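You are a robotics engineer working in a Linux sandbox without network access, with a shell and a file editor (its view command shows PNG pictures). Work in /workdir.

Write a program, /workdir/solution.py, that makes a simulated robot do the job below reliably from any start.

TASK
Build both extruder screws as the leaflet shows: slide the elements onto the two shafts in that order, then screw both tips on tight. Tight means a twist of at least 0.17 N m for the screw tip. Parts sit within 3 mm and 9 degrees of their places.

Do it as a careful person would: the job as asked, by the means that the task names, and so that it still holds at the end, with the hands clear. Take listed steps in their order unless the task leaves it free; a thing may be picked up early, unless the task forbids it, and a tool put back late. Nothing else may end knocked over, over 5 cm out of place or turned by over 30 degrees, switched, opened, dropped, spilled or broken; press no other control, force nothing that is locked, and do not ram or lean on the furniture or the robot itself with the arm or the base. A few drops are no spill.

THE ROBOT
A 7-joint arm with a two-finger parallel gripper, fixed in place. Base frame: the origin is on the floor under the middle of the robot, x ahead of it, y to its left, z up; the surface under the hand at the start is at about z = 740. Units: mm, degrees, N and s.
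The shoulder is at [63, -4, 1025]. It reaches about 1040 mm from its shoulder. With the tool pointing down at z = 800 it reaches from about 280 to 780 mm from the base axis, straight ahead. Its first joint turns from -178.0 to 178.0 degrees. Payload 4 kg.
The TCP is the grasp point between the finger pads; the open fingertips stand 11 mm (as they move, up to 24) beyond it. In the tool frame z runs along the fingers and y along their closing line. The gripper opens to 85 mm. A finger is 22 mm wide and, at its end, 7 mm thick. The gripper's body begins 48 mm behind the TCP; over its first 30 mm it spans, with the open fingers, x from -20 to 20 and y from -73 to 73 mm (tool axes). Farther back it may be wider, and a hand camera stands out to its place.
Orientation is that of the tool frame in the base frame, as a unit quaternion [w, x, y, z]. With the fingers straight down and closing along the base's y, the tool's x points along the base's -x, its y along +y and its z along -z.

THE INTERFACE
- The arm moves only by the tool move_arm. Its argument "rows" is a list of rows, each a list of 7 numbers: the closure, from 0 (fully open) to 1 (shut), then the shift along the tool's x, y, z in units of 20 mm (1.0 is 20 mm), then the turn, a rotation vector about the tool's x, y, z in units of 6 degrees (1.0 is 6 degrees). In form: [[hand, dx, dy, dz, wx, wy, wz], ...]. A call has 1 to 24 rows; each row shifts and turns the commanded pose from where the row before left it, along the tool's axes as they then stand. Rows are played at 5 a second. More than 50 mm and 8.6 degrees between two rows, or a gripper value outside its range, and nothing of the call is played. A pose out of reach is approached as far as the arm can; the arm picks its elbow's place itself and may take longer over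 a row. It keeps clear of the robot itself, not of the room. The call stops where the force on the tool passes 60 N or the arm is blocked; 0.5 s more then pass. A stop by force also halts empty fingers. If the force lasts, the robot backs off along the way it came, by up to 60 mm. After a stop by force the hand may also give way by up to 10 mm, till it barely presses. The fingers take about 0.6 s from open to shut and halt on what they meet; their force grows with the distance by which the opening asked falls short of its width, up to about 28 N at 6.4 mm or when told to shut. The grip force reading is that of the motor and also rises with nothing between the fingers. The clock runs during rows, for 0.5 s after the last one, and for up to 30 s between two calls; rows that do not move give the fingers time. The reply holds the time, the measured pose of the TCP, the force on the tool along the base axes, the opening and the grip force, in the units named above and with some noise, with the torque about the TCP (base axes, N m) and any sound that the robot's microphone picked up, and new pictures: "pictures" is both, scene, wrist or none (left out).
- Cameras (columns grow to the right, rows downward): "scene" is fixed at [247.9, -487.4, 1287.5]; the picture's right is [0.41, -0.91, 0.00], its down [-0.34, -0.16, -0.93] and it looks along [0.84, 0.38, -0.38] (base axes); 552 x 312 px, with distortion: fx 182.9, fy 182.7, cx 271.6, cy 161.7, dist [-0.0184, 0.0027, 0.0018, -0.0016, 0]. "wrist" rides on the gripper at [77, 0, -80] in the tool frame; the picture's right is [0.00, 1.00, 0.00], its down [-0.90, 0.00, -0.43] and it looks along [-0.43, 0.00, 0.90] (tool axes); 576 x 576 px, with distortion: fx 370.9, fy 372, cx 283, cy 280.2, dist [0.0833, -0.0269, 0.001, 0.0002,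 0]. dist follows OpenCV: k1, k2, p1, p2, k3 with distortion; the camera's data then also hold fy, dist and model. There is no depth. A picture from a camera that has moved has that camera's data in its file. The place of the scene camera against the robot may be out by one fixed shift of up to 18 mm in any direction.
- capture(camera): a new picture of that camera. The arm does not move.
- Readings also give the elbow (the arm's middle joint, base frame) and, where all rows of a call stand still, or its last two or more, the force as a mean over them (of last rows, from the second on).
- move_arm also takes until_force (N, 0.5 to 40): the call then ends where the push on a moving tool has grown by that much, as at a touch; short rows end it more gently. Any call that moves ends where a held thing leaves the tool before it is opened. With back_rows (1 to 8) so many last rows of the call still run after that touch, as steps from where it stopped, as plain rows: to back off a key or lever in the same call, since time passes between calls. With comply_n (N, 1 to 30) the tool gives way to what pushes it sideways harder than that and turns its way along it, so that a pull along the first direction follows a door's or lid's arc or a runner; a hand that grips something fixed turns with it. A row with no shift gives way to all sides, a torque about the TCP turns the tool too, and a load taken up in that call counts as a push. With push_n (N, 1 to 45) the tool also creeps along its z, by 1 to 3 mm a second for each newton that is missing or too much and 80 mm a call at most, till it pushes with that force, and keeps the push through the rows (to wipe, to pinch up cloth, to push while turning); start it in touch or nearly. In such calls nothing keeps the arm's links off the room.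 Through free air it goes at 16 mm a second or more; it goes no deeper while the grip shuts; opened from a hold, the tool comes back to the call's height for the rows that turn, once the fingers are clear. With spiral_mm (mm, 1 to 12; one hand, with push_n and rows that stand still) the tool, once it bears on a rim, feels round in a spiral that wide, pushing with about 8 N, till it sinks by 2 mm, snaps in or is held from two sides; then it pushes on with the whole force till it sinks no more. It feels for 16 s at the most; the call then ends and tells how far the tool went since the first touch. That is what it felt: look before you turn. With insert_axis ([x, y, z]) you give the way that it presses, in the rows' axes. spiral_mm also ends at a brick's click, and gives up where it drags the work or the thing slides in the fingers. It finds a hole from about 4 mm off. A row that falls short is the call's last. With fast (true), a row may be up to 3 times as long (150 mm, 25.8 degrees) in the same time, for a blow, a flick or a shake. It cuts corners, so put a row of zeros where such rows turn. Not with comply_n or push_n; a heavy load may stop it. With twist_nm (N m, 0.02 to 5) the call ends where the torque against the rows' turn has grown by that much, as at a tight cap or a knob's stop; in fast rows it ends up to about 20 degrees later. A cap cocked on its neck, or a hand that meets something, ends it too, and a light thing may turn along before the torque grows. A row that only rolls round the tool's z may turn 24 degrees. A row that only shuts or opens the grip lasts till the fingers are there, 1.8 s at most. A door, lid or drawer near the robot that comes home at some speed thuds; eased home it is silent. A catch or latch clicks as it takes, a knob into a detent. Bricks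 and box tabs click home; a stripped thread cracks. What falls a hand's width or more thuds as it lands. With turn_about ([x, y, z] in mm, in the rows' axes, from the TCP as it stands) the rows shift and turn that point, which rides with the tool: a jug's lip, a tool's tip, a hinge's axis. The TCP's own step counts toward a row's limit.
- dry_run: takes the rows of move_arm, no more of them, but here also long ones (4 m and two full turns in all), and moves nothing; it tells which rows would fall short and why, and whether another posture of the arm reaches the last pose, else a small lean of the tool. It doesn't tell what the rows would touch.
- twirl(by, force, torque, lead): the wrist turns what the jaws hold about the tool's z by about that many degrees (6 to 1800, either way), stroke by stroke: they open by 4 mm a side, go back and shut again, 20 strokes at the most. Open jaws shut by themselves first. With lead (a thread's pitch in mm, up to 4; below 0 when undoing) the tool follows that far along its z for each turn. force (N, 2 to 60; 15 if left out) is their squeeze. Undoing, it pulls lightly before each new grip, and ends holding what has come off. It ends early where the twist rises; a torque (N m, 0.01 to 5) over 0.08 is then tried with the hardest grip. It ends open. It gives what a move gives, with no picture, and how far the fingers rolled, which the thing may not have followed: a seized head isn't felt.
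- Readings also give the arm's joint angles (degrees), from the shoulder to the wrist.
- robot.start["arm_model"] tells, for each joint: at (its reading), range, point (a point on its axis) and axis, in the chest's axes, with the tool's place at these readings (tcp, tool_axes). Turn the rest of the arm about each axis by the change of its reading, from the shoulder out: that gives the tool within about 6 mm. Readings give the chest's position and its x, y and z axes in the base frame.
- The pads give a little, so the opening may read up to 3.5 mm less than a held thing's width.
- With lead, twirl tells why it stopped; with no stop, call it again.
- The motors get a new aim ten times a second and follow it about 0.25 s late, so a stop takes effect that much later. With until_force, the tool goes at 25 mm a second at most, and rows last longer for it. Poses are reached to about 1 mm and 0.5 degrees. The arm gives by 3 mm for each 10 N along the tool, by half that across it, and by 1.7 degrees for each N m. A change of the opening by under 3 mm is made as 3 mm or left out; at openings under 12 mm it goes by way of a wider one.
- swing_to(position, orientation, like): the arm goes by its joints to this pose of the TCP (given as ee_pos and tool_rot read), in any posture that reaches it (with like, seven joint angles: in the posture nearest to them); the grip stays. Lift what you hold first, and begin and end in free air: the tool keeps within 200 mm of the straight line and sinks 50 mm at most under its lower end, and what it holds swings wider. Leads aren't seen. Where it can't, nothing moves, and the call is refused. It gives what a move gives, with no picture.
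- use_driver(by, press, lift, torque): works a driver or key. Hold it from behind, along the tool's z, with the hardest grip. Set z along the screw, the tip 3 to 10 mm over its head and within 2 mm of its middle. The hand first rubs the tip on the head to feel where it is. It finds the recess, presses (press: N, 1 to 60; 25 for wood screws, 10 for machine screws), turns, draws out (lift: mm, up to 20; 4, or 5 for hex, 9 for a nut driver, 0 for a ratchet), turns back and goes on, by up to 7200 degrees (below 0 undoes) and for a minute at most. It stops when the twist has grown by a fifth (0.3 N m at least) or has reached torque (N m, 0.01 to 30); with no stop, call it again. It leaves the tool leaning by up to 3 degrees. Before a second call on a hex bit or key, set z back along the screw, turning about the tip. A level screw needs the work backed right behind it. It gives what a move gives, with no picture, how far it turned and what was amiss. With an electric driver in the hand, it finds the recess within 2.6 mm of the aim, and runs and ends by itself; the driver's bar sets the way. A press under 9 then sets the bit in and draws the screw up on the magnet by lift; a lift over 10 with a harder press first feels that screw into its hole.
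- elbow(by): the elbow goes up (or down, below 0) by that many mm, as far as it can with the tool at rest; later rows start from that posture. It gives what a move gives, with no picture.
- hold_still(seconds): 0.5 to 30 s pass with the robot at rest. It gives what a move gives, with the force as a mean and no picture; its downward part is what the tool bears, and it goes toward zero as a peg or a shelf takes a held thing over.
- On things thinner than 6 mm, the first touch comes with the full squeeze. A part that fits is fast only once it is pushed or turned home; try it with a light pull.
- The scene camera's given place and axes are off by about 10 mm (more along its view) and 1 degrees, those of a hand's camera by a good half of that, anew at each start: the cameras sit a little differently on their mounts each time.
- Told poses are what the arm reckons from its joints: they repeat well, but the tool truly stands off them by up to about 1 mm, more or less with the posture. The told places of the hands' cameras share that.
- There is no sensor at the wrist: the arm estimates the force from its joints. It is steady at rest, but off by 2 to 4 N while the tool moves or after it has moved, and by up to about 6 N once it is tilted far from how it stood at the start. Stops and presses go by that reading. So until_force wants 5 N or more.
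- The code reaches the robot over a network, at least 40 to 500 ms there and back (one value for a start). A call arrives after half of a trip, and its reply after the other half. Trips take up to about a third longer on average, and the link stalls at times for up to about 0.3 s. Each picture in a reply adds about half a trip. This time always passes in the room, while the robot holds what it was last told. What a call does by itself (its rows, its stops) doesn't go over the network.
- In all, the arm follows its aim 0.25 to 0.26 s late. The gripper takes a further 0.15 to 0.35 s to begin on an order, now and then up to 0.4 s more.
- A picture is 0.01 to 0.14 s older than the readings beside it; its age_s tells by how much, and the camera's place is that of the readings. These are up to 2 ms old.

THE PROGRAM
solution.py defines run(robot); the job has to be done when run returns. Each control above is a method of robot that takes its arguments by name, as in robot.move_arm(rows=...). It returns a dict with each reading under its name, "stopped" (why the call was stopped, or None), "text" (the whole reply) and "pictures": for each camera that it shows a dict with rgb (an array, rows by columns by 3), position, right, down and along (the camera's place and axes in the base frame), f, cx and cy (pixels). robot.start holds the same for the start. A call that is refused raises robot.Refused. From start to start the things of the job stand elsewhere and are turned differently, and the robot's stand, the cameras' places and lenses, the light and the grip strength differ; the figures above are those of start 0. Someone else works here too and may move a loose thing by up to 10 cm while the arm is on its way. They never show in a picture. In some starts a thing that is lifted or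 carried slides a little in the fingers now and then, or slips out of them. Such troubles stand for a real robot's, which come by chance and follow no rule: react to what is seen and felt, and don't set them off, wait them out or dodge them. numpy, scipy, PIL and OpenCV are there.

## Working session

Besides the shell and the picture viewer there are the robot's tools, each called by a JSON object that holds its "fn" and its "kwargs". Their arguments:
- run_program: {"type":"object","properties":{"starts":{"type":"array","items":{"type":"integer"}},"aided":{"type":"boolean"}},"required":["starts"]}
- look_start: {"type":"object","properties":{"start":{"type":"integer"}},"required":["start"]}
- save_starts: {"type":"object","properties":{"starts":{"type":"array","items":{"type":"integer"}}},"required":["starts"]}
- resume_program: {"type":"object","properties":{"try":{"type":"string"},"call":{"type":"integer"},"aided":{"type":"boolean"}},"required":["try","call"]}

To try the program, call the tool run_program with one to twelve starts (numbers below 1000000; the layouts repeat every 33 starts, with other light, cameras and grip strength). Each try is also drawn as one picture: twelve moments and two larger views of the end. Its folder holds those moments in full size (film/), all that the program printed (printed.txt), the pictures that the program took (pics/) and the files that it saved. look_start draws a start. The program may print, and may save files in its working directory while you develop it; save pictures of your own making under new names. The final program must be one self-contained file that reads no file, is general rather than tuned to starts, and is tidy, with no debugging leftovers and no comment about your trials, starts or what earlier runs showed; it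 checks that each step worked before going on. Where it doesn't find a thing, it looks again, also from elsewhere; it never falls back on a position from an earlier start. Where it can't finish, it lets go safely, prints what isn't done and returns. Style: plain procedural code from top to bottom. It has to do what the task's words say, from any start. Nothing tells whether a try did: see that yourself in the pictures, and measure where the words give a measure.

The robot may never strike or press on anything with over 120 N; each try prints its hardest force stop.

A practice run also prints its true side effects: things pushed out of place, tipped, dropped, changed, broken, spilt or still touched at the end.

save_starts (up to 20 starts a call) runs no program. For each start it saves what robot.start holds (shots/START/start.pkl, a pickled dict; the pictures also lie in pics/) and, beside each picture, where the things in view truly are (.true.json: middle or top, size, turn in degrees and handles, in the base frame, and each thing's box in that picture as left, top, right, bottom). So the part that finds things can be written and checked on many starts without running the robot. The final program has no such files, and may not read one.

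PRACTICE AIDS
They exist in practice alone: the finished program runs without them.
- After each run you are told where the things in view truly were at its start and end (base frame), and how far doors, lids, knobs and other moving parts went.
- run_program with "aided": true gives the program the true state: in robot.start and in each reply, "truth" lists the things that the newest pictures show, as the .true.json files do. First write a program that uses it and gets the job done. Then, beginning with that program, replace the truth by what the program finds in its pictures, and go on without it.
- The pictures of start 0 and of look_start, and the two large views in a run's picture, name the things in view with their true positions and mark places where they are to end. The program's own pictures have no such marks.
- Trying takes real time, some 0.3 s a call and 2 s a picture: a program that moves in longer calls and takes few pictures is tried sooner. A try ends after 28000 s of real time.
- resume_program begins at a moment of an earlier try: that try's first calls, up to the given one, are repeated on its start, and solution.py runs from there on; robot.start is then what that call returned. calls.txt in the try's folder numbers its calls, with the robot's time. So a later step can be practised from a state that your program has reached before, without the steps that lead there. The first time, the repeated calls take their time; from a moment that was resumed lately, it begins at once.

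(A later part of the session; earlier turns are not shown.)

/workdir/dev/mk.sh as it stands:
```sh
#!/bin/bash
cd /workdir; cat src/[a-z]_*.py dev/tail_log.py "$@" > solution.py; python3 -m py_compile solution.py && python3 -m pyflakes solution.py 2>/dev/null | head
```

```bash
cd /workdir; for s in 348 351 352 354; do grep -B5 "# pick None" runs/046_start$s/trace.txt | grep "#" | cut -c1-170; echo; done; cat > dev/e_tip4.py <<'E'

_hap=holds_against_pull; CNT=[0]
def holds_against_pull(w):
    r=_hap(w); CNT[0]+=1
    return r and CNT[0] not in ((1,3,4) if int(w.shafts[0][0])%100<60 else (1,3,4,5,6))
E
dev/mk.sh dev/e_tip4.py
```

```text
   # inspect_part ok1 axisNone TRUE [('tip', [514.0, 254.0, 754.0], 0)]
   # measure tip [514.1 252.6] z740.0 -> None  TRUE []
   # pick None
   # choose_part tip [514. 253.] doubt1.2 h-11 t0->0 back0.0 cost0.0 direct1
   # pick None

   # inspect_part ok1 axisNone TRUE [('conveying', [414.0, 447.0, 753.0], 0)]
   # measure conveying [414.6 446.7] z740.0 -> None  TRUE []
   # pick None

   # measure conveying [664.7 -97.2] z740.0 -> None  TRUE []
   # pick None
   # measure conveying [283.2 122.1] z740.0 -> None  TRUE []
   # measure_lying None
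   # inspect_part ok0 axisNone TRUE []
   # spot_strays []
   # shows_again False [283. 122.]
   # pick None

   # inspect_part ok1 axisNone TRUE [('kneading', [620.0, 125.0, 750.0], 0)]
   # measure kneading [620.7 126.2] z740.0 -> None  TRUE [('kneading', [620.0, 125.0, 750.0], 74.0, 0)]
   # pick None
```

{"fn": "run_program", "kwargs": {"starts": [354,355,351,348], "aided": true}}

```text
start 354: the program ran to its end; ended at 966 s after 435 calls; force stops 0; side effects: none; picture: runs/047_start354/film.png
truly, at the start (base frame, mm): conveying element middle [373.0, 50.0, 753.0], turned 18.0 degrees; kneading block middle [620.0, 125.0, 750.0], turned 74.0 degrees; reverse element middle [407.0, 289.0, 747.0], turned 110.0 degrees; conveying element middle [630.0, 295.0, 753.0], turned 141.0 degrees; mixing element middle [513.0, 146.0, 748.0], turned 19.0 degrees; kneading block middle [632.0, 215.0, 750.0], turned 55.0 degrees; conveying element middle [652.0, -53.0, 753.0], turned -104.0 degrees; conveying element middle [431.0, -129.0, 753.0], turned 37.0 degrees; kneading block middle [636.0, -295.0, 750.0], turned -176.0 degrees; reverse element middle [716.0, -228.0, 747.0], turned 121.0 degrees; conveying element middle [406.0, -235.0, 753.0], turned 74.0 degrees; mixing element middle [546.0, -143.0, 748.0], turned -134.0 degrees; kneading block middle [482.0, -354.0, 750.0], turned -157.0 degrees; conveying element middle [542.0, -197.0, 753.0], turned -167.0 degrees; screw tip middle [341.0, 191.0, 754.0], turned -113.0 degrees; screw tip middle [715.0, -129.0, 754.0], turned 99.0 degrees
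truly, at the end (base frame, mm): conveying element middle [540.0, 45.0, 911.0], turned -94.0 degrees; kneading block middle [540.0, 45.0, 888.0], turned 87.0 degrees; reverse element middle [540.0, -45.0, 829.0], turned 87.0 degrees; conveying element middle [540.0, -45.0, 789.0], turned 88.0 degrees; mixing element middle [540.0, 45.0, 870.0], turned 28.0 degrees; kneading block middle [540.0, -45.0, 812.0], turned 87.0 degrees; conveying element middle [540.0, 45.0, 789.0], turned -91.0 degrees; conveying element middle [540.0, -45.0, 849.0], turned 87.0 degrees; kneading block middle [540.0, 45.0, 812.0], turned 89.0 degrees; reverse element middle [540.0, 45.0, 829.0], turned 89.0 degrees; conveying element middle [540.0, 45.0, 849.0], turned 88.0 degrees; mixing element middle [540.0, -45.0, 870.0], turned -94.0 degrees; kneading block middle [540.0, -45.0, 888.0], turned -95.0 degrees; conveying element middle [540.0, -45.0, 911.0], turned -95.0 degrees; screw tip middle [540.0, 45.0, 938.0], turned -71.0 degrees; screw tip middle [540.0, -45.0, 938.0], turned 146.0 degrees
Both screws are built and their tips are tight.

start 355: the program ran to its end; ended at 895 s after 485 calls; force stops 0; side effects: none; picture: runs/047_start355/film.png
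truly, at the start (base frame, mm): conveying element middle [493.0, -120.0, 753.0], turned 110.0 degrees; kneading block middle [743.0, -27.0, 750.0], turned -62.0 degrees; reverse element middle [655.0, -25.0, 747.0], turned -161.0 degrees; conveying element middle [434.0, -11.0, 753.0], turned 29.0 degrees; mixing element middle [721.0, 112.0, 748.0], turned -167.0 degrees; kneading block middle [486.0, 92.0, 750.0], turned 3.0 degrees; conveying element middle [510.0, 12.0, 753.0], turned 96.0 degrees; conveying element middle [682.0, -179.0, 753.0], turned 143.0 degrees; kneading block middle [648.0, -272.0, 750.0], turned 10.0 degrees; reverse element middle [700.0, -271.0, 747.0], turned 141.0 degrees; conveying element middle [744.0, 47.0, 753.0], turned 121.0 degrees; mixing element middle [809.0, -229.0, 748.0], turned 93.0 degrees; kneading block middle [609.0, -363.0, 750.0], turned -165.0 degrees; conveying element middle [590.0, -221.0, 753.0], turned 95.0 degrees; screw tip middle [675.0, 195.0, 754.0], turned 43.0 degrees; screw tip middle [672.0, -103.0, 754.0], turned 16.0 degrees
truly, at the end (base frame, mm): conveying element middle [590.0, -45.0, 849.0], turned 91.0 degrees; kneading block middle [590.0, 45.0, 812.0], turned -92.0 degrees; reverse element middle [590.0, -45.0, 829.0], turned -90.0 degrees; conveying element middle [590.0, 45.0, 911.0], turned -96.0 degrees; mixing element middle [590.0, 45.0, 870.0], turned 86.0 degrees; kneading block middle [590.0, -45.0, 888.0], turned 90.0 degrees; conveying element middle [590.0, -45.0, 911.0], turned 90.0 degrees; conveying element middle [590.0, 45.0, 849.0], turned 88.0 degrees; kneading block middle [590.0, -45.0, 812.0], turned 90.0 degrees; reverse element middle [590.0, 45.0, 829.0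], turned 88.0 degrees; conveying element middle [590.0, 45.0, 789.0], turned 89.0 degrees; mixing element middle [590.0, -45.0, 870.0], turned 151.0 degrees; kneading block middle [590.0, 45.0, 888.0], turned -94.0 degrees; conveying element middle [590.0, -44.0, 789.0], turned 90.0 degrees; screw tip middle [590.0, -45.0, 940.0], turned 175.0 degrees; screw tip middle [590.0, 45.0, 938.0], turned 95.0 degrees
Stopped: no tip part was found within reach.
Not done: tip on shaft 2

start 351: the program ran to its end; ended at 1023 s after 475 calls; force stops 0; side effects: none; picture: runs/047_start351/film.png
truly, at the start (base frame, mm): conveying element middle [487.0, 607.0, 753.0], turned 29.0 degrees; kneading block middle [384.0, 282.0, 750.0], turned 173.0 degrees; reverse element middle [652.0, 402.0, 747.0], turned 5.0 degrees; conveying element middle [459.0, 294.0, 753.0], turned 138.0 degrees; mixing element middle [626.0, 567.0, 748.0], turned 158.0 degrees; kneading block middle [632.0, 499.0, 750.0], turned 23.0 degrees; conveying element middle [414.0, 447.0, 753.0], turned 69.0 degrees; conveying element middle [512.0, 47.0, 753.0], turned 64.0 degrees; kneading block middle [702.0, -24.0, 750.0], turned -44.0 degrees; reverse element middle [669.0, 167.0, 747.0], turned 102.0 degrees; conveying element middle [584.0, -16.0, 753.0], turned -78.0 degrees; mixing element middle [450.0, -64.0, 748.0], turned 118.0 degrees; kneading block middle [480.0, 220.0, 750.0], turned 120.0 degrees; conveying element middle [719.0, 229.0, 753.0], turned -28.0 degrees; screw tip middle [733.0, 374.0, 754.0], turned -138.0 degrees; screw tip middle [375.0, 96.0, 754.0], turned 88.0 degrees
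truly, at the end (base frame, mm): conveying element middle [590.0, 295.0, 911.0], turned 84.0 degrees; kneading block middle [590.0, 205.0, 888.0], turned -93.0 degrees; reverse element middle [590.0, 295.0, 829.0], turned -92.0 degrees; conveying element middle [590.0, 205.0, 911.0], turned -93.0 degrees; mixing element middle [590.0, 205.0, 870.0], turned 144.0 degrees; kneading block middle [590.0, 295.0, 888.0], turned -92.0 degrees; conveying element middle [590.0, 205.0, 789.0], turned 90.0 degrees; conveying element middle [590.0, 295.0, 849.0], turned 89.0 degrees; kneading block middle [590.0, 295.0, 812.0], turned -91.0 degrees; reverse element middle [590.0, 205.0, 829.0], turned 89.0 degrees; conveying element middle [590.0, 205.0, 849.0], turned -96.0 degrees; mixing element middle [590.0, 295.0, 870.0], turned 27.0 degrees; kneading block middle [590.0, 205.0, 812.0], turned 90.0 degrees; conveying element middle [590.0, 295.0, 789.0], turned -89.0 degrees; screw tip middle [590.0, 205.0, 938.0], turned -106.0 degrees; screw tip middle [590.0, 295.0, 938.0], turned 172.0 degrees
Both screws are built and their tips are tight.

start 348: the program ran to its end; ended at 972 s after 443 calls; force stops 0; side effects: none; picture: runs/047_start348/film.png
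truly, at the start (base frame, mm): conveying element middle [767.0, 214.0, 753.0], turned 127.0 degrees; kneading block middle [493.0, -109.0, 750.0], turned 17.0 degrees; reverse element middle [741.0, -106.0, 747.0], turned 134.0 degrees; conveying element middle [639.0, 106.0, 753.0], turned 90.0 degrees; mixing element middle [476.0, 48.0, 748.0], turned -99.0 degrees; kneading block middle [498.0, -20.0, 750.0], turned -153.0 degrees; conveying element middle [688.0, 171.0, 753.0], turned 135.0 degrees; conveying element middle [680.0, -191.0, 753.0], turned -36.0 degrees; kneading block middle [602.0, -432.0, 750.0], turned 140.0 degrees; reverse element middle [547.0, -249.0, 747.0], turned -41.0 degrees; conveying element middle [762.0, 21.0, 753.0], turned 64.0 degrees; mixing element middle [702.0, -316.0, 748.0], turned 108.0 degrees; kneading block middle [547.0, -156.0, 750.0], turned 24.0 degrees; conveying element middle [494.0, -365.0, 753.0], turned 1.0 degrees; screw tip middle [514.0, 254.0, 754.0], turned -70.0 degrees; screw tip middle [445.0, -217.0, 754.0], turned 134.0 degrees
truly, at the end (base frame, mm): conveying element middle [640.0, -95.0, 911.0], turned 85.0 degrees; kneading block middle [640.0, -95.0, 812.0], turned 89.0 degrees; reverse element middle [640.0, -5.0, 829.0], turned 89.0 degrees; conveying element middle [640.0, -95.0, 849.0], turned 88.0 degrees; mixing element middle [640.0, -5.0, 870.0], turned 147.0 degrees; kneading block middle [640.0, -5.0, 812.0], turned 89.0 degrees; conveying element middle [640.0, -5.0, 789.0], turned 90.0 degrees; conveying element middle [640.0, -5.0, 911.0], turned -94.0 degrees; kneading block middle [640.0, -95.0, 888.0], turned -94.0 degrees; reverse element middle [640.0, -95.0, 829.0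], turned 89.0 degrees; conveying element middle [640.0, -95.0, 789.0], turned 89.0 degrees; mixing element middle [640.0, -95.0, 870.0], turned -153.0 degrees; kneading block middle [640.0, -5.0, 888.0], turned -94.0 degrees; conveying element middle [640.0, -5.0, 849.0], turned -92.0 degrees; screw tip middle [640.0, -5.0, 938.0], turned -26.0 degrees; screw tip middle [640.0, -95.0, 938.0], turned -131.0 degrees
Both screws are built and their tips are tight.
```

```bash
cd /workdir && wc -l src/*.py && cat dev/mk.sh && cat dev/ed.py && ls runs | tail -5
```

```text
   42 src/a_head.py
   44 src/b_geo.py
   92 src/c_cam.py
  134 src/d_move.py
   70 src/e_stand.py
  217 src/f_parts.py
  189 src/g_fit.py
  205 src/h_plan.py
   92 src/i_survey.py
  299 src/j_act.py
   50 src/k_main.py
 1434 total
#!/bin/bash
cd /workdir; cat src/[a-z]_*.py dev/tail_log.py "$@" > solution.py; python3 -m py_compile solution.py && python3 -m pyflakes solution.py 2>/dev/null | head
def sub(f,a,b,n=1):
    f='/workdir/src/'+f; s=open(f).read(); assert a in s,(f,a); open(f,'w').write(s.replace(a,b) if n==0 else s.replace(a,b,n))
def cut(f,a,b,new):
    f='/workdir/src/'+f; s=open(f).read(); i=s.index(a); j=len(s) if b is None else s.index(b,i); open(f,'w').write(s[:i]+new+s[j:])
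046_start357
047_start348
047_start351
047_start354
047_start355
```

```bash
cd /workdir && cat src/j_act.py src/k_*.py
```

```text
# ---------------------------------------------------------------- picking and placing

def is_held(w, grasp):
    return abs(w.reading["width"] + 0.5 - grasp.width) < 3


def tcp_for_foot(grasp, xy, foot_z, heading):
    return at_height(xy, foot_z) + grasp_offset(heading, grasp.tilt, grasp.back)


def held_foot(w, grasp):
    """Where the foot of the held part is."""
    return np.array(w.reading["ee_pos"]) - grasp_offset(w.heading, grasp.tilt, grasp.back)


def easiest(w, parts, tables):
    """The one of some parts that is easiest to take and the grasp for it, or None if none can be taken."""
    choices = [(part, choose_grasp(w, part, tables)) for part in parts if len(part.failed) < 6]
    return min([(part, grasp) for part, grasp in choices if grasp is not None], default=None,
               key=lambda choice: choice[1].cost + choice[0].doubt / 2 + 8 * len(choice[0].failed))


def choose_part(w, kind, tables, unsearched):
    """A part of that kind, or else one that hems such a part in, with its grasp. Searches while none is at hand."""
    while True:
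        wanted = [part for part in w.parts if part.kind == kind and len(part.failed) < 6]
        in_the_way = [other for other in w.parts if any(np.linalg.norm(other.xy - part.xy) < 65 for part in wanted)]
        best = easiest(w, wanted, tables) or easiest(w, in_the_way, tables)
        if best and (len(best[0].failed) < 2 or not unsearched):
            return best
        if not unsearched:
            raise Trouble(f"no {kind} part was found within reach")
        unsearched.sort(key=lambda look: np.linalg.norm(look[0] - w.place[:2]) + 30 * abs(look[1] - azimuth(look[0])))
        search(w, kind, *unsearched.pop(0))


def hover(w, grasp, xy):
    above = at_height(tcp_for_foot(grasp, xy, TABLE_Z, grasp.heading), TRAVEL_Z)
    return travel(w, above, grasp.heading, travel_tilt(grasp.tilt))


def come_near(w, grasp, xy):
    """Brings the hand to a little above the place of a grasp."""
    return hover(w, grasp, xy) and descend(w, tcp_for_foot(grasp, xy, grasp.foot_z + 45, grasp.heading), grasp.tilt)


def pick(w, part, grasp, tables):
    """Takes a part off the bench. Returns the grasp that holds it, or None if the part wasn't taken."""
    rise(w)
    set_opening(w, grasp.opening)
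    hover(w, grasp, part.xy)
    view = take_view(w)
    update_map(w, view)
    if part.kind != grasp.kind or all(p is not part for p in w.parts):
        return None
    measured = inspect_part(w, view, part)
    if not (measured or shows_again(w, view, part)):
        forget(w, part)
        return None
    part.askew = not measured or part.doubt > SURE or len(part.failed) > 2 or may_lean(w, part)
    grasp = choose_grasp(w, part, tables)
    if grasp is None:
        return None
    set_opening(w, grasp.opening)
    if not come_near(w, grasp, part.xy):
        return None
    if stands(part):
        seen = measure_part(w, take_view(w), part.kind, part.xy, TABLE_Z, 6)
        if seen is None:
            return None
        note_sighting(part, seen)
        grasp.turn, grasp.certainty = part.yaw - grasp.heading, part.certainty
    goal = [*tcp_for_foot(grasp, part.xy, grasp.foot_z, grasp.heading), grasp.heading, grasp.tilt]
    approach = np.array([[*w.place, w.heading, w.tilt], np.add(goal, [0, 0, 34, 0, 0]), goal])
    if not follow(w, approach, 5, 1, until_force=8):
        return None
    set_opening(w, 0)
    if not stands(part):
        grasp.width = max(w.reading["width"], 11.0)
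    if not is_held(w, grasp):
        set_opening(w, grasp.opening)
        return None
    forget(w, part)
    grasp.top = part.top @ w.axes
    rise(w)
    return grasp


def set_aside(w, grasp):
    """Stands the held part on an open piece of the bench, where it can be taken in any way. False if it got lost."""
    spots = np.array([SHOULDER[:2] + out * direction(azimuth(w.stand) + angle)
                      for out in range(400, 581, 20) for angle in range(-40, 41, 2)])
    others = np.array([part.xy for part in w.parts] + [SHOULDER[:2]])
    free = np.linalg.norm(spots[:, None] - others, axis=-1).min(1)
    off_stand = np.linalg.norm(spots[:, None] - from_frame(w.stand, SHAFTS), axis=-1).min(1)
    score = np.minimum(free, 90) + np.minimum(off_stand, 170) - np.linalg.norm(spots - w.place[:2], axis=1) / 20
    while np.isfinite(score.max()):
        part = new_part(grasp.kind, spots[np.argmax(score)])
        score[np.linalg.norm(spots - part.xy, axis=1) < 40] = -np.inf
        options = clear_grasps(w, part, all_round(part.xy), grasp.release_tilt, grasp.back, grasp.width)
        release = min(options, key=lambda option: option.cost, default=None)
        arrived = release and come_near(w, release, part.xy) and is_held(w, grasp)
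        if arrived and lower(w, release, part.xy, TABLE_Z - 1, 3) < TABLE_Z + 12:
            set_opening(w, release.opening)
            part.top = w.axes @ grasp.top
            w.parts.append(part)
            return True
        if not is_held(w, grasp):
            return False
    raise Trouble("no free place was found to set a part down")


def measure_in_hand(w, grasp):
    """Corrects the grasp by where the held part is seen to be. Tells whether it is upright there."""
    foot, view = held_foot(w, grasp), take_view(w)
    seen = measure_part(w, view, grasp.kind, foot[:2], foot[2], 3.6)
    if seen is None:
        return False
    if is_upside_down(w, view, grasp.kind, seen, foot[2] + HEIGHT[grasp.kind]):
        grasp.top = -w.axes[2]
        return False
    part = SimpleNamespace(yaw=grasp.turn + w.heading, certainty=grasp.certainty)
    note_sighting(part, seen)
    grasp.back += (part.xy - foot[:2]) @ direction(w.heading)
    grasp.turn, grasp.certainty = part.yaw - w.heading, part.certainty
    return True


# ---------------------------------------------------------------- the elements

def lower(w, grasp, xy, foot_z, step):
    """Lowers the held part until its foot is at that height or something bears it. Returns the height reached."""
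    goal = tcp_for_foot(grasp, xy, foot_z, w.heading)
    path = [w.place, at_height(goal, max(w.place[2] - 2, goal[2])), goal]
    follow(w, np.array([[*place, w.heading, w.tilt] for place in path]), step, 0, until_force=8)
    return held_foot(w, grasp)[2]


def go_over_shaft(w, grasp, shaft, heading):
    return travel(w, at_height(tcp_for_foot(grasp, w.shafts[shaft], 0, heading), TRAVEL_Z), heading, grasp.tilt)


def is_over_shaft(w, grasp, shaft, within=25):
    return np.linalg.norm(held_foot(w, grasp)[:2] - w.shafts[shaft]) < within


def find_shaft_end(w, grasp, shaft, heading):
    """Feels round for the place where the held element sinks over the shaft's end. Tells whether it did."""
    for offset in [(0, 0), (2.5, 0), (-2.5, 0), (0, 2.5), (0, -2.5), (5, 0), (-5, 0)]:
        xy = from_frame(np.array([*w.shafts[shaft], heading]), offset)
        above = tcp_for_foot(grasp, xy, SHAFT_TOP_Z + 7, heading)
        if not (is_held(w, grasp) and move(w, above, heading, step=20, settle=1)):
            return False
        if lower(w, grasp, xy, HEX_TOP_Z - 16, 2) < SHAFT_TOP_Z - 3.5:
            return True
        move(w, w.place + [0, 0, 7])
    return False


def slide_down(w, grasp, shaft, heading, depth):
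    """Works the held element from the shaft's end onto the hexagon and down it, and lets go if it went on."""
    seat = w.stack_top[shaft]
    for twist in (0, 8, -8, 16, -16, 24, -24):
        foot = held_foot(w, grasp)
        if foot[2] < HEX_TOP_Z - 9 or not is_held(w, grasp):
            break
        move(w, tcp_for_foot(grasp, foot, foot[2] + 1, heading + twist), heading + twist)
        lower(w, grasp, foot[:2], HEX_TOP_Z - 22, 2)
    foot = held_foot(w, grasp)
    if foot[2] > HEX_TOP_Z - 9 or not (is_over_shaft(w, grasp, shaft, 8) and is_held(w, grasp)):
        return
    lower(w, grasp, foot[:2], max(depth, seat + 6), 5)
    felt = held_foot(w, grasp)[:2]
    if depth <= seat:
        lower(w, grasp, foot[:2], seat - 8, 2)
    if is_over_shaft(w, grasp, shaft, 8):
        w.shafts[shaft] = (w.shafts[shaft] + felt) / 2
        set_opening(w, grasp.opening)


def grip_on_shaft(w, grasp, shaft, heading, foot_z):
    """Takes hold again of a part that hangs on a shaft. Tells whether it is held."""
    rise(w)
    set_opening(w, grasp.opening)
    go_over_shaft(w, grasp, shaft, heading)
    lower(w, grasp, w.shafts[shaft], foot_z, 5)
    set_opening(w, 0)
    if not is_held(w, grasp):
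        set_opening(w, grasp.opening)
    return is_held(w, grasp)


def thread_element(w, grasp, shaft, table):
    """Slides the held element down a shaft and looks whether it has landed. Tells whether it is in place."""
    _, heading, depth = threading_plan(w, table, grasp.kind, grasp.turn)
    go_over_shaft(w, grasp, shaft, heading)
    if find_shaft_end(w, grasp, shaft, heading):
        slide_down(w, grasp, shaft, heading, depth)
    for _ in range(3):
        if is_held(w, grasp) or not is_over_shaft(w, grasp, shaft):
            return False
        view = look_at_shafts(w)
        foot_z = new_foot_on_shaft(w, w.shafts_view, view, shaft)
        if foot_z is None or foot_z == w.stack_top[shaft]:
            w.shafts_view = view
            return foot_z is not None
        if grip_on_shaft(w, grasp, shaft, heading, max(foot_z, depth)):
            slide_down(w, grasp, shaft, heading, depth)
    raise Trouble(f"a {grasp.kind} element hangs on shaft {shaft + 1}")


# ---------------------------------------------------------------- the tips

def holds_against_pull(w):
    """Whether the gripped tip stays put under a light pull."""
    start, before = w.place, w.robot.hold_still(seconds=0.5)["ft_force"][2]
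    move(w, start + [0, 0, 6], step=3)
    pull = before - w.reading["ft_force"][2]
    move(w, start, step=3)
    return pull > 4


def regrip_tip(w, grasp, shaft, heading, raised=0.5):
    """Lets go of the tip, turns the hand back to that heading and centres it, raised that far above the tip's seat."""
    roll(w, grasp.opening, heading)
    if np.linalg.norm(w.place - w.reading["ee_pos"]) > 2.5:
        adopt_measured_pose(w)
    move(w, at_height(w.shafts[shaft], HEX_TOP_Z + raised) + grasp_offset(heading, 0.0), heading, 0.0)


def start_thread(w, grasp, shaft):
    """Sets the held tip on the shaft's end and turns it under a light push. Tells whether the thread has taken."""
    xy, ahead = w.shafts[shaft], azimuth(w.shafts[shaft])
    go_over_shaft(w, grasp, shaft, ahead + 80)
    if is_held(w, grasp) and move(w, tcp_for_foot(grasp, xy, SHAFT_TOP_Z + 7, w.heading), step=20, settle=1):
        if lower(w, grasp, xy, HEX_TOP_Z - 4, 2) > SHAFT_TOP_Z - 3.5 and is_held(w, grasp):
            w.reading = w.robot.move_arm(rows=[[w.closure, 0, 0, 0, 0, 0, 0]] * 2, push_n=8, spiral_mm=4)
            adopt_measured_pose(w)
            lower(w, grasp, held_foot(w, grasp), HEX_TOP_Z - 4, 2)
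    if not is_held(w, grasp):
        if not (is_over_shaft(w, grasp, shaft) and grip_on_shaft(w, grasp, shaft, ahead + 80, HEX_TOP_Z + 4)):
            return False
    for _ in range(4):
        move(w, w.place - [0, 0, 2.5], ahead - 80, 0.0)
        if not is_held(w, grasp) or held_foot(w, grasp)[2] > SHAFT_TOP_Z - 1:
            return False
        if holds_against_pull(w):
            return True
        regrip_tip(w, grasp, shaft, ahead + 80, raised=4)
        set_opening(w, 0)
    return False


def turn_tip(w, grasp, shaft):
    """Turns a tip down its thread, stroke by stroke, and tightens it. Tells whether the twist showed it tight."""
    ahead = azimuth(w.shafts[shaft])
    for _ in range(8):
        regrip_tip(w, grasp, shaft, ahead + 120)
        roll(w, 0, ahead - 120)
        if not is_held(w, grasp):
            return False
    for limit in [{}] + [{"twist_nm": TIGHT}] * 8:
        regrip_tip(w, grasp, shaft, ahead + 50)
        set_opening(w, 0)
        move(w, w.place, ahead - 50, **limit)
        if "torque grew" in (w.reading["stopped"] or ""):
            return True
    return False


def feel_top(w, grasp, shaft):
    """Lets go, and feels with shut fingers for the height of a shaft's top."""
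    set_opening(w, grasp.opening)
    rise(w)
    set_opening(w, 0)
    move(w, at_height(w.shafts[shaft], SHAFT_TOP_Z + fingertip_z(0) + 5), step=2, until_force=8)
    top = w.reading["ee_pos"][2] - fingertip_z(0)
    rise(w)
    return top


def screw_tip(w, grasp, shaft):
    """Screws the held tip onto a shaft until it is tight and sits on the elements. Tells whether it went on."""
    if not start_thread(w, grasp, shaft):
        # A tip that left the fingers over the shaft may have stayed on it.
        rise(w)
        if is_held(w, grasp) or not is_over_shaft(w, grasp, shaft):
            return False
    for _ in range(3):
        tight = turn_tip(w, grasp, shaft)
        proud = feel_top(w, grasp, shaft) - HEX_TOP_Z - HEIGHT["tip"]
        if proud < -8:
            return False
        if tight and proud < 2:
            return True
    w.doubts.append(f"the tip of shaft {shaft + 1} was not felt to be tight and home")
    return True


# ---------------------------------------------------------------- the job

def fit_part(w, kind, shaft):
    """Gets one part of that kind onto a shaft."""
    tables = {} if kind == "tip" else {tilt: threading_table(w, shaft, tilt) for tilt in TILTS if 20 < tilt <= 35}
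    unsearched = search_places(w)
    for _ in range(30):
        part, plan = choose_part(w, kind, tables, unsearched)
        grasp = pick(w, part, plan, tables)
        if grasp is None:
            part.failed.append(plan)
            continue
        if grasp.kind == kind and grasp.direct and is_held(w, grasp) and measure_in_hand(w, grasp):
            if screw_tip(w, grasp, shaft) if kind == "tip" else thread_element(w, grasp, shaft, tables[grasp.tilt]):
                w.stack_top[shaft] += HEIGHT[kind]
                return
        if not (is_held(w, grasp) and set_aside(w, grasp)):
            search(w, kind, w.place, None)
        unsearched = search_places(w)
    raise Trouble(f"the {kind} part would not go onto its shaft")


def stand_clear(w):
    """Sets down whatever the hand still holds, and lifts the hand."""
    if w.closure == 1 and w.reading["width"] > 5:
        move(w, at_height(w.place, TABLE_Z + 20), step=5, until_force=8)
        set_opening(w, w.reading["width"] + 13)
    rise(w)
    move(w, w.place + [0, 0, 60], settle=1)


def run(robot):
    """Surveys the bench, then fits the parts one by one. w holds what is known of the robot and the work."""
    first_view = make_view(robot.start["pictures"]["wrist"], robot.start)
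    w = SimpleNamespace(robot=robot, reading=robot.start, closure=0.0, mount=np.zeros(6), stand=None, leaflet=None,
                        camera_in_tool=(first_view.place - first_view.tcp) @ first_view.tool,
                        shafts=None, shafts_view=None, stack_top=[SEAT_Z, SEAT_Z], parts=[], doubts=[])
    adopt_measured_pose(w)
    steps = [(kind, shaft) for kind in ORDER + ["tip"] for shaft in (0, 1)]
    try:
        survey(w, first_view)
        w.shafts_view = look_at_shafts(w)
        while steps:
            fit_part(w, *steps[0])
            steps.pop(0)
    except (Trouble, robot.Refused) as trouble:
        print(f"Stopped: {trouble}.")
    stand_clear(w)
    undone = [f"{kind} on shaft {shaft + 1}" for kind, shaft in steps] + w.doubts
    print("Not done: " + "; ".join(undone) if undone else "Both screws are built and their tips are tight.")
```

```bash
cd /workdir && cat dev/e_tip4.py; cat runs/047_start355/printed.txt | tail -10; ls runs/047_start355; tail -150 runs/047_start355/trace.txt | cut -c1-200 | head -150
```

```text
_hap=holds_against_pull; CNT=[0]
def holds_against_pull(w):
    r=_hap(w); CNT[0]+=1
    return r and CNT[0] not in ((1,3,4) if int(w.shafts[0][0])%100<60 else (1,3,4,5,6))
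Stopped: no tip part was found within reach.
Not done: tip on shaft 2
calls.txt
film
film.png
log.pkl
pics
printed.txt
solution.py
trace.txt
394  set_opening<start_thread t775.5 r571.2 [590.1, -44.1, 954.9] h75 t0 F[2.6, 0.2, -1.8] Tz0.09 w23.7 g36.0 j[-38, 58, -81, 74, 56, 90, 41]   
      tip [(-59.0, 942.0)]
395  start_thread<screw_tip t780.5 r575.0 [590.0, -45.6, 954.0] h-85 t-0 F[1.5, -1.9, 1.9] Tz0.06 w23.7 g36.1 j[-29, 42, -46, 75, 30, 75, -102]   
      tip [(140.0, 942.0)]
396 hold_still holds_against_pull<holds_against_pull t781.5 r575.7 [590.0, -45.7, 954.0] h-85 t-0 F[1.2, -1.9, 2.3] Tz0.07 w23.7 g35.9 j[-29, 42, -46, 75, 30, 75, -102] {'seconds': 0.5}  
      tip [(140.0, 942.0)]
397  holds_against_pull<holds_against_pull t782.8 r576.5 [590.1, -45.7, 954.0] h-85 t-0 F[3.8, -1.6, -7.8] Tz0.05 w23.7 g35.4 j[-29, 42, -46, 75, 30, 75, -102]   
      tip [(140.0, 942.0)]
398  holds_against_pull<holds_against_pull t783.9 r577.6 [590.1, -45.7, 954.0] h-85 t-0 F[1.6, -2.1, 2.2] Tz0.07 w23.7 g35.5 j[-29, 42, -46, 75, 30, 75, -102]   
      tip [(140.0, 942.0)]
399  roll<regrip_tip t788.3 r579.2 [589.7, -45.2, 951.6] h75 t0 F[-1.3, 0.6, -1.2] Tz0.23 w36.3 g0.0 j[-38, 58, -82, 75, 57, 91, 41]   
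      tip [(140.0, 942.0)]
400  regrip_tip<start_thread t789.0 r579.5 [590.3, -44.2, 954.1] h75 t0 F[-0.7, 0.4, -1.7] Tz0.13 w36.3 g0.0 j[-38, 58, -82, 74, 57, 91, 40]   
      tip [(140.0, 942.0)]
401  set_opening<start_thread t790.4 r580.2 [590.2, -44.1, 954.3] h75 t0 F[-1.0, 0.4, -1.5] Tz0.11 w24.1 g35.6 j[-38, 58, -82, 74, 57, 91, 40]   
      tip [(140.0, 942.0)]
402  start_thread<screw_tip t795.3 r583.3 [590.0, -45.6, 953.6] h-85 t-0 F[1.5, -1.0, -0.6] Tz0.1 w23.7 g35.7 j[-30, 42, -48, 75, 31, 75, -103]   
      tip [(-19.0, 941.0)]
403 hold_still holds_against_pull<holds_against_pull t796.4 r583.9 [590.0, -45.6, 953.6] h-85 t-0 F[1.2, -1.2, -0.4] Tz0.09 w23.7 g36.3 j[-30, 42, -48, 75, 31, 75, -103] {'seconds': 0.5}  
      tip [(-19.0, 941.0)]
404  holds_against_pull<holds_against_pull t797.5 r584.6 [590.1, -45.6, 953.6] h-85 t-0 F[3.8, -0.7, -10.0] Tz0.07 w23.7 g36.5 j[-30, 42, -47, 75, 31, 75, -103]   
      tip [(-19.0, 941.0)]
405  holds_against_pull<holds_against_pull t798.7 r585.3 [590.1, -45.6, 953.6] h-85 t-0 F[1.5, -0.9, -0.3] Tz0.07 w23.7 g35.1 j[-30, 42, -47, 75, 30, 75, -103]   
      tip [(-19.0, 941.0)]
406  roll<regrip_tip t802.6 r586.7 [590.0, -44.8, 952.6] h75 t0 F[0.7, 0.4, -2.2] Tz-0.02 w36.6 g0.1 j[-38, 59, -83, 75, 59, 92, 40]   
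      tip [(-19.0, 941.0)]
407  regrip_tip<start_thread t803.4 r587.0 [590.2, -44.3, 954.9] h75 t0 F[1.2, 0.0, -2.9] Tz0.03 w36.6 g0.1 j[-38, 59, -83, 74, 58, 92, 40]   
      tip [(-19.0, 941.0)]
408  set_opening<start_thread t805.0 r587.8 [590.3, -44.4, 954.9] h75 t0 F[1.4, -0.1, -2.3] Tz0.06 w24.1 g36.0 j[-38, 59, -83, 74, 58, 92, 40]   
      tip [(-19.0, 941.0)]
409  start_thread<screw_tip t809.9 r591.2 [590.0, -45.3, 954.0] h-85 t-0 F[-1.0, -1.7, 1.7] Tz0.06 w24.1 g35.3 j[-31, 44, -50, 75, 33, 76, -104]   
      tip [(-180.0, 940.0)]
410 hold_still holds_against_pull<holds_against_pull t811.0 r592.1 [590.0, -45.2, 954.0] h-85 t-0 F[-1.2, -1.7, 1.5] Tz0.06 w24.1 g35.8 j[-31, 44, -50, 75, 33, 76, -104] {'seconds': 0.5}  
      tip [(-180.0, 940.0)]
411  holds_against_pull<holds_against_pull t812.1 r593.1 [590.0, -45.2, 954.0] h-85 t-0 F[0.7, -1.8, -7.3] Tz0.07 w24.1 g35.8 j[-31, 43, -50, 75, 33, 76, -104]   
      tip [(-180.0, 940.0)]
412  holds_against_pull<holds_against_pull t813.3 r594.1 [590.0, -45.2, 954.0] h-85 t-0 F[-1.2, -2.2, 1.2] Tz0.09 w24.1 g36.2 j[-31, 43, -50, 75, 33, 76, -104]   
      tip [(-180.0, 940.0)]
413  roll<regrip_tip t817.2 r595.7 [590.4, -44.5, 952.8] h75 t0 F[0.6, -0.1, -1.6] Tz-0.07 w36.6 g0.0 j[-38, 60, -84, 75, 60, 93, 39]   
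      tip [(-180.0, 940.0)]
414  regrip_tip<start_thread t818.0 r596.0 [590.3, -44.0, 955.3] h75 t0 F[1.0, -1.0, -1.8] Tz-0.08 w36.6 g0.1 j[-38, 60, -84, 74, 59, 93, 39]   
      tip [(-180.0, 940.0)]
415  set_opening<start_thread t819.5 r597.0 [590.3, -44.1, 955.4] h75 t0 F[0.6, -1.9, -1.7] Tz-0.1 w23.7 g35.3 j[-38, 60, -85, 75, 60, 93, 40]   
      tip [(-180.0, 940.0)]
   # start_thread False
416  rise<screw_tip t820.3 r597.8 [590.7, -44.9, 961.2] h75 t1 F[8.8, -1.3, -41.0] Tz-0.08 w23.7 g35.7 j[-37, 60, -84, 72, 58, 95, 42]   
      tip [(179.0, 940.0)]
417 elbow travel<hover t823.2 r598.9 [589.8, -44.3, 993.0] h75 t0 F[-1.3, -0.3, -1.5] Tz0.05 w0.0 g28.9 j[-17, 35, -22, 71, 13, 77, 71] {'by': 300}  
418  travel<hover t823.7 r599.2 [587.6, -46.9, 993.1] h73 t0 F[0.5, -0.3, -1.9] Tz-0.02 w0.0 g28.6 j[-17, 34, -22, 71, 12, 76, 69]  stopped in row 1: the held thing left the tool; the commanded pose i
419  travel<look_from_above t826.6 r600.4 [524.7, -42.1, 1068.6] h-5 t10 F[-0.9, 0.5, -0.6] Tz0.02 w0.0 g28.6 j[-11, 15, -7, 86, 2, 70, -2]   
420 VIEW 77 look_from_above<search 
   # spot_strays []
421  travel<look_from_above t828.1 r602.2 [460.4, -0.7, 1072.9] h-0 t5 F[-0.5, 0.5, -3.7] Tz0.02 w0.0 g28.7 j[-8, 9, -9, 92, 2, 74, -2]   
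422 VIEW 78 look_from_above<search 
   # spot_strays []
423  travel<look_from_above t829.4 r603.7 [453.2, -1.1, 1079.6] h-0 t0 F[-0.1, 0.7, -2.5] Tz-0.02 w0.0 g28.1 j[-8, 12, -9, 87, 2, 81, -2]   
424 VIEW 79 look_from_above<search 
   # spot_strays []
425  travel<look_from_above t831.4 r605.5 [528.4, -125.2, 1068.0] h-15 t9 F[2.2, -0.5, -2.4] Tz0.08 w0.0 g28.3 j[-17, 17, -2, 82, 0, 71, 0]   
426 VIEW 80 look_from_above<search 
   # spot_strays []
427  travel<look_from_above t833.5 r607.4 [377.0, -231.6, 1080.8] h-36 t0 F[0.4, 0.6, -2.1] Tz0.2 w0.0 g28.4 j[-30, 11, 7, 88, -1, 81, 2]   
428 VIEW 81 look_from_above<search 
   # spot_strays []
429  travel<look_from_above t835.8 r609.3 [180.4, -373.7, 1080.3] h-72 t0 F[-1.5, 0.3, -1.2] Tz0.06 w0.0 g28.8 j[-53, 11, 25, 88, -5, 82, 6]   
430 VIEW 82 look_from_above<search 
   # spot_strays []
431  travel<look_from_above t837.8 r611.4 [347.3, -498.9, 1058.3] h-60 t20 F[0.5, 0.6, -2.4] Tz-0.05 w0.0 g28.8 j[-49, 23, 17, 80, -8, 58, 6]   
432 VIEW 83 look_from_above<search 
   # spot_strays []
433  travel<look_from_above t840.0 r613.4 [498.7, -370.2, 1058.5] h-40 t20 F[2.0, -1.3, -1.0] Tz0.01 w0.0 g28.7 j[-34, 22, 10, 80, -6, 58, 4]   
434 VIEW 84 look_from_above<search 
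   # spot_strays []
435  travel<look_from_above t842.1 r615.4 [599.6, -197.9, 1057.8] h-20 t20 F[-1.6, -1.4, -1.6] Tz0.01 w0.0 g28.3 j[-18, 22, 3, 80, -2, 58, 2]   
436 VIEW 85 look_from_above<search 
   # spot_strays []
437  travel<look_from_above t844.1 r617.4 [618.9, -0.4, 1067.3] h0 t11 F[0.1, -1.7, -2.3] Tz0.12 w0.0 g28.4 j[-2, 27, -3, 69, 2, 74, -1]   
438 VIEW 86 look_from_above<search 
   # spot_strays []
439  travel<look_from_above t845.6 r619.1 [634.9, -1.8, 1058.5] h-0 t20 F[0.1, -0.2, -1.1] Tz-0.02 w0.0 g28.0 j[-2, 23, -3, 79, 2, 58, -1]   
440 VIEW 87 look_from_above<search 
   # spot_strays []
441  travel<look_from_above t847.5 r620.9 [529.0, 122.8, 1067.6] h15 t10 F[-0.4, -1.2, -1.9] Tz0.01 w0.0 g28.8 j[8, 17, -9, 83, 3, 70, -3]   
442 VIEW 88 look_from_above<search 
   # spot_strays []
443  travel<look_from_above t849.6 r622.9 [378.0, 230.2, 1079.8] h36 t0 F[0.2, 0.7, -2.5] Tz0.07 w0.0 g28.5 j[21, 12, -18, 87, 4, 81, -4]   
444 VIEW 89 look_from_above<search 
   # spot_strays []
445  travel<look_from_above t852.0 r625.0 [182.6, 372.9, 1079.0] h72 t-0 F[0.0, -1.4, -1.9] Tz-0.08 w0.0 g28.9 j[45, 14, -34, 87, 8, 82, -8]   
446 VIEW 90 look_from_above<search 
   # spot_strays []
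447  travel<look_from_above t854.1 r626.8 [349.0, 496.7, 1058.7] h60 t20 F[-0.9, -0.1, -2.9] Tz0.13 w0.0 g29.0 j[42, 25, -27, 79, 15, 59, -11]   
448 VIEW 91 look_from_above<search 
   # spot_strays []
449  travel<look_from_above t856.3 r628.8 [501.4, 367.8, 1058.3] h40 t20 F[-0.5, -0.8, -1.1] Tz-0.01 w0.0 g28.7 j[26, 24, -20, 79, 11, 58, -8]   
450 VIEW 92 look_from_above<search 
   # spot_strays []
451  travel<look_from_above t858.4 r630.7 [599.7, 194.9, 1058.4] h20 t20 F[-0.9, -2.0, -1.3] Tz0.19 w0.0 g28.7 j[10, 23, -16, 80, 8, 58, -6]   
452 VIEW 93 look_from_above<search 
   # spot_strays []
453  travel<look_from_above t860.9 r632.8 [534.2, 171.3, 1068.4] h-30 t9 F[-1.4, -0.3, -0.8] Tz-0.06 w0.0 g28.8 j[23, 23, -3, 74, 9, 78, -57]   
454 VIEW 94 look_from_above<search 
   # spot_strays []
455  travel<look_from_above t863.1 r634.8 [368.2, 286.5, 1076.2] h-9 t3 F[-0.5, -0.9, 0.5] Tz0.06 w0.0 g28.9 j[35, 15, -13, 84, 6, 80, -57]   
456 VIEW 95 look_from_above<search 
   # spot_strays []
457  travel<look_from_above t865.4 r636.9 [140.4, 413.6, 1075.9] h27 t3 F[0.6, -0.4, -2.1] Tz0.12 w0.0 g29.1 j[60, 16, -28, 84, 10, 80, -62]   
458 VIEW 96 look_from_above<search 
   # spot_strays []
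459  travel<look_from_above t867.6 r638.9 [322.9, 523.2, 1060.2] h15 t17 F[-0.7, -1.0, -1.0] Tz0.09 w0.0 g28.8 j[61, 32, -18, 64, 25, 77, -64]   
460 VIEW 97 look_from_above<search 
   # spot_strays []
461  travel<look_from_above t869.6 r640.8 [485.2, 401.7, 1061.7] h-5 t17 F[-1.0, -1.5, -1.4] Tz0.13 w0.0 g27.9 j[44, 32, -13, 64, 22, 77, -63]   
462 VIEW 98 look_from_above<search 
   # spot_strays []
463  travel<look_from_above t871.9 r642.8 [597.6, 232.5, 1061.7] h-25 t17 F[-0.1, -1.1, -1.2] Tz0.12 w0.0 g28.0 j[27, 31, -6, 64, 18, 76, -60]   
464 VIEW 99 look_from_above<search 
   # spot_strays []
465  travel<look_from_above t875.1 r645.5 [636.8, -44.2, 1066.5] h45 t10 F[-1.6, 1.1, -3.3] Tz-0.16 w0.0 g28.7 j[-22, 35, -27, 58, 8, 82, 45]   
466 VIEW 100 look_from_above<search 
   # spot_strays []
467  travel<look_from_above t877.1 r647.5 [534.8, -172.9, 1068.1] h30 t10 F[0.1, 0.5, 0.2] Tz0.11 w0.0 g28.2 j[-40, 25, -24, 74, 2, 77, 48]   
468 VIEW 101 look_from_above<search 
   # spot_strays []
469  travel<look_from_above t879.1 r649.4 [367.2, -288.6, 1076.7] h9 t3 F[-0.2, -1.1, -0.7] Tz0.03 w0.0 g28.4 j[-55, 15, -14, 84, 1, 80, 51]   
470 VIEW 102 look_from_above<search 
   # spot_strays []
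471  travel<look_from_above t881.6 r651.6 [139.2, -414.6, 1076.1] h-27 t3 F[-0.3, 0.6, -0.2] Tz0.01 w0.0 g28.9 j[-80, 14, 1, 85, -3, 80, 54]   
472 VIEW 103 look_from_above<search 
   # spot_strays []
473  travel<look_from_above t883.8 r653.6 [322.0, -524.2, 1060.7] h-15 t17 F[0.5, 0.4, -2.3] Tz-0.07 w0.0 g28.3 j[-75, 31, -7, 64, -11, 75, 56]   
474 VIEW 104 look_from_above<search 
   # spot_strays []
475  travel<look_from_above t886.0 r655.6 [484.4, -403.8, 1061.1] h5 t17 F[-0.5, 0.7, -2.8] Tz0.04 w0.0 g29.4 j[-58, 32, -12, 64, -7, 74, 54]   
476 VIEW 105 look_from_above<search 
   # spot_strays []
477  travel<look_from_above t888.2 r657.8 [596.8, -234.8, 1060.4] h25 t17 F[-1.1, -1.1, -2.6] Tz0.15 w0.0 g28.4 j[-40, 32, -17, 64, -4, 74, 52]   
478 VIEW 106 look_from_above<search 
   # spot_strays []
479  travel<look_from_above t890.5 r660.3 [481.4, -49.6, 1071.5] h45 t7 F[1.5, -0.1, -1.4] Tz0.03 w0.0 g28.2 j[-29, 14, -24, 87, 0, 76, 51]   
480 VIEW 107 look_from_above<search 
   # spot_strays []
481  travel<look_from_above t891.8 r662.0 [478.2, -52.8, 1076.4] h45 t3 F[0.5, -1.2, -3.3] Tz0.05 w0.0 g28.9 j[-26, 16, -23, 84, 4, 80, 48]   
482 VIEW 108 look_from_above<search 
   # spot_strays []
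483  travel<look_from_above t893.6 r663.9 [645.3, -36.7, 1060.0] h45 t17 F[-0.4, -2.1, -0.9] Tz0.06 w0.0 g28.6 j[-24, 34, -26, 63, 1, 74, 49]   
484 VIEW 109 look_from_above<search 
   # spot_strays []
485  stand_clear<_run_code t895.1 r665.6 [644.7, -36.6, 1120.8] h45 t17 F[-0.5, -0.9, -2.5] Tz0.0 w0.0 g28.3 j[-23, 33, -25, 53, 1, 85, 47]   
cpu 48 real 666
```

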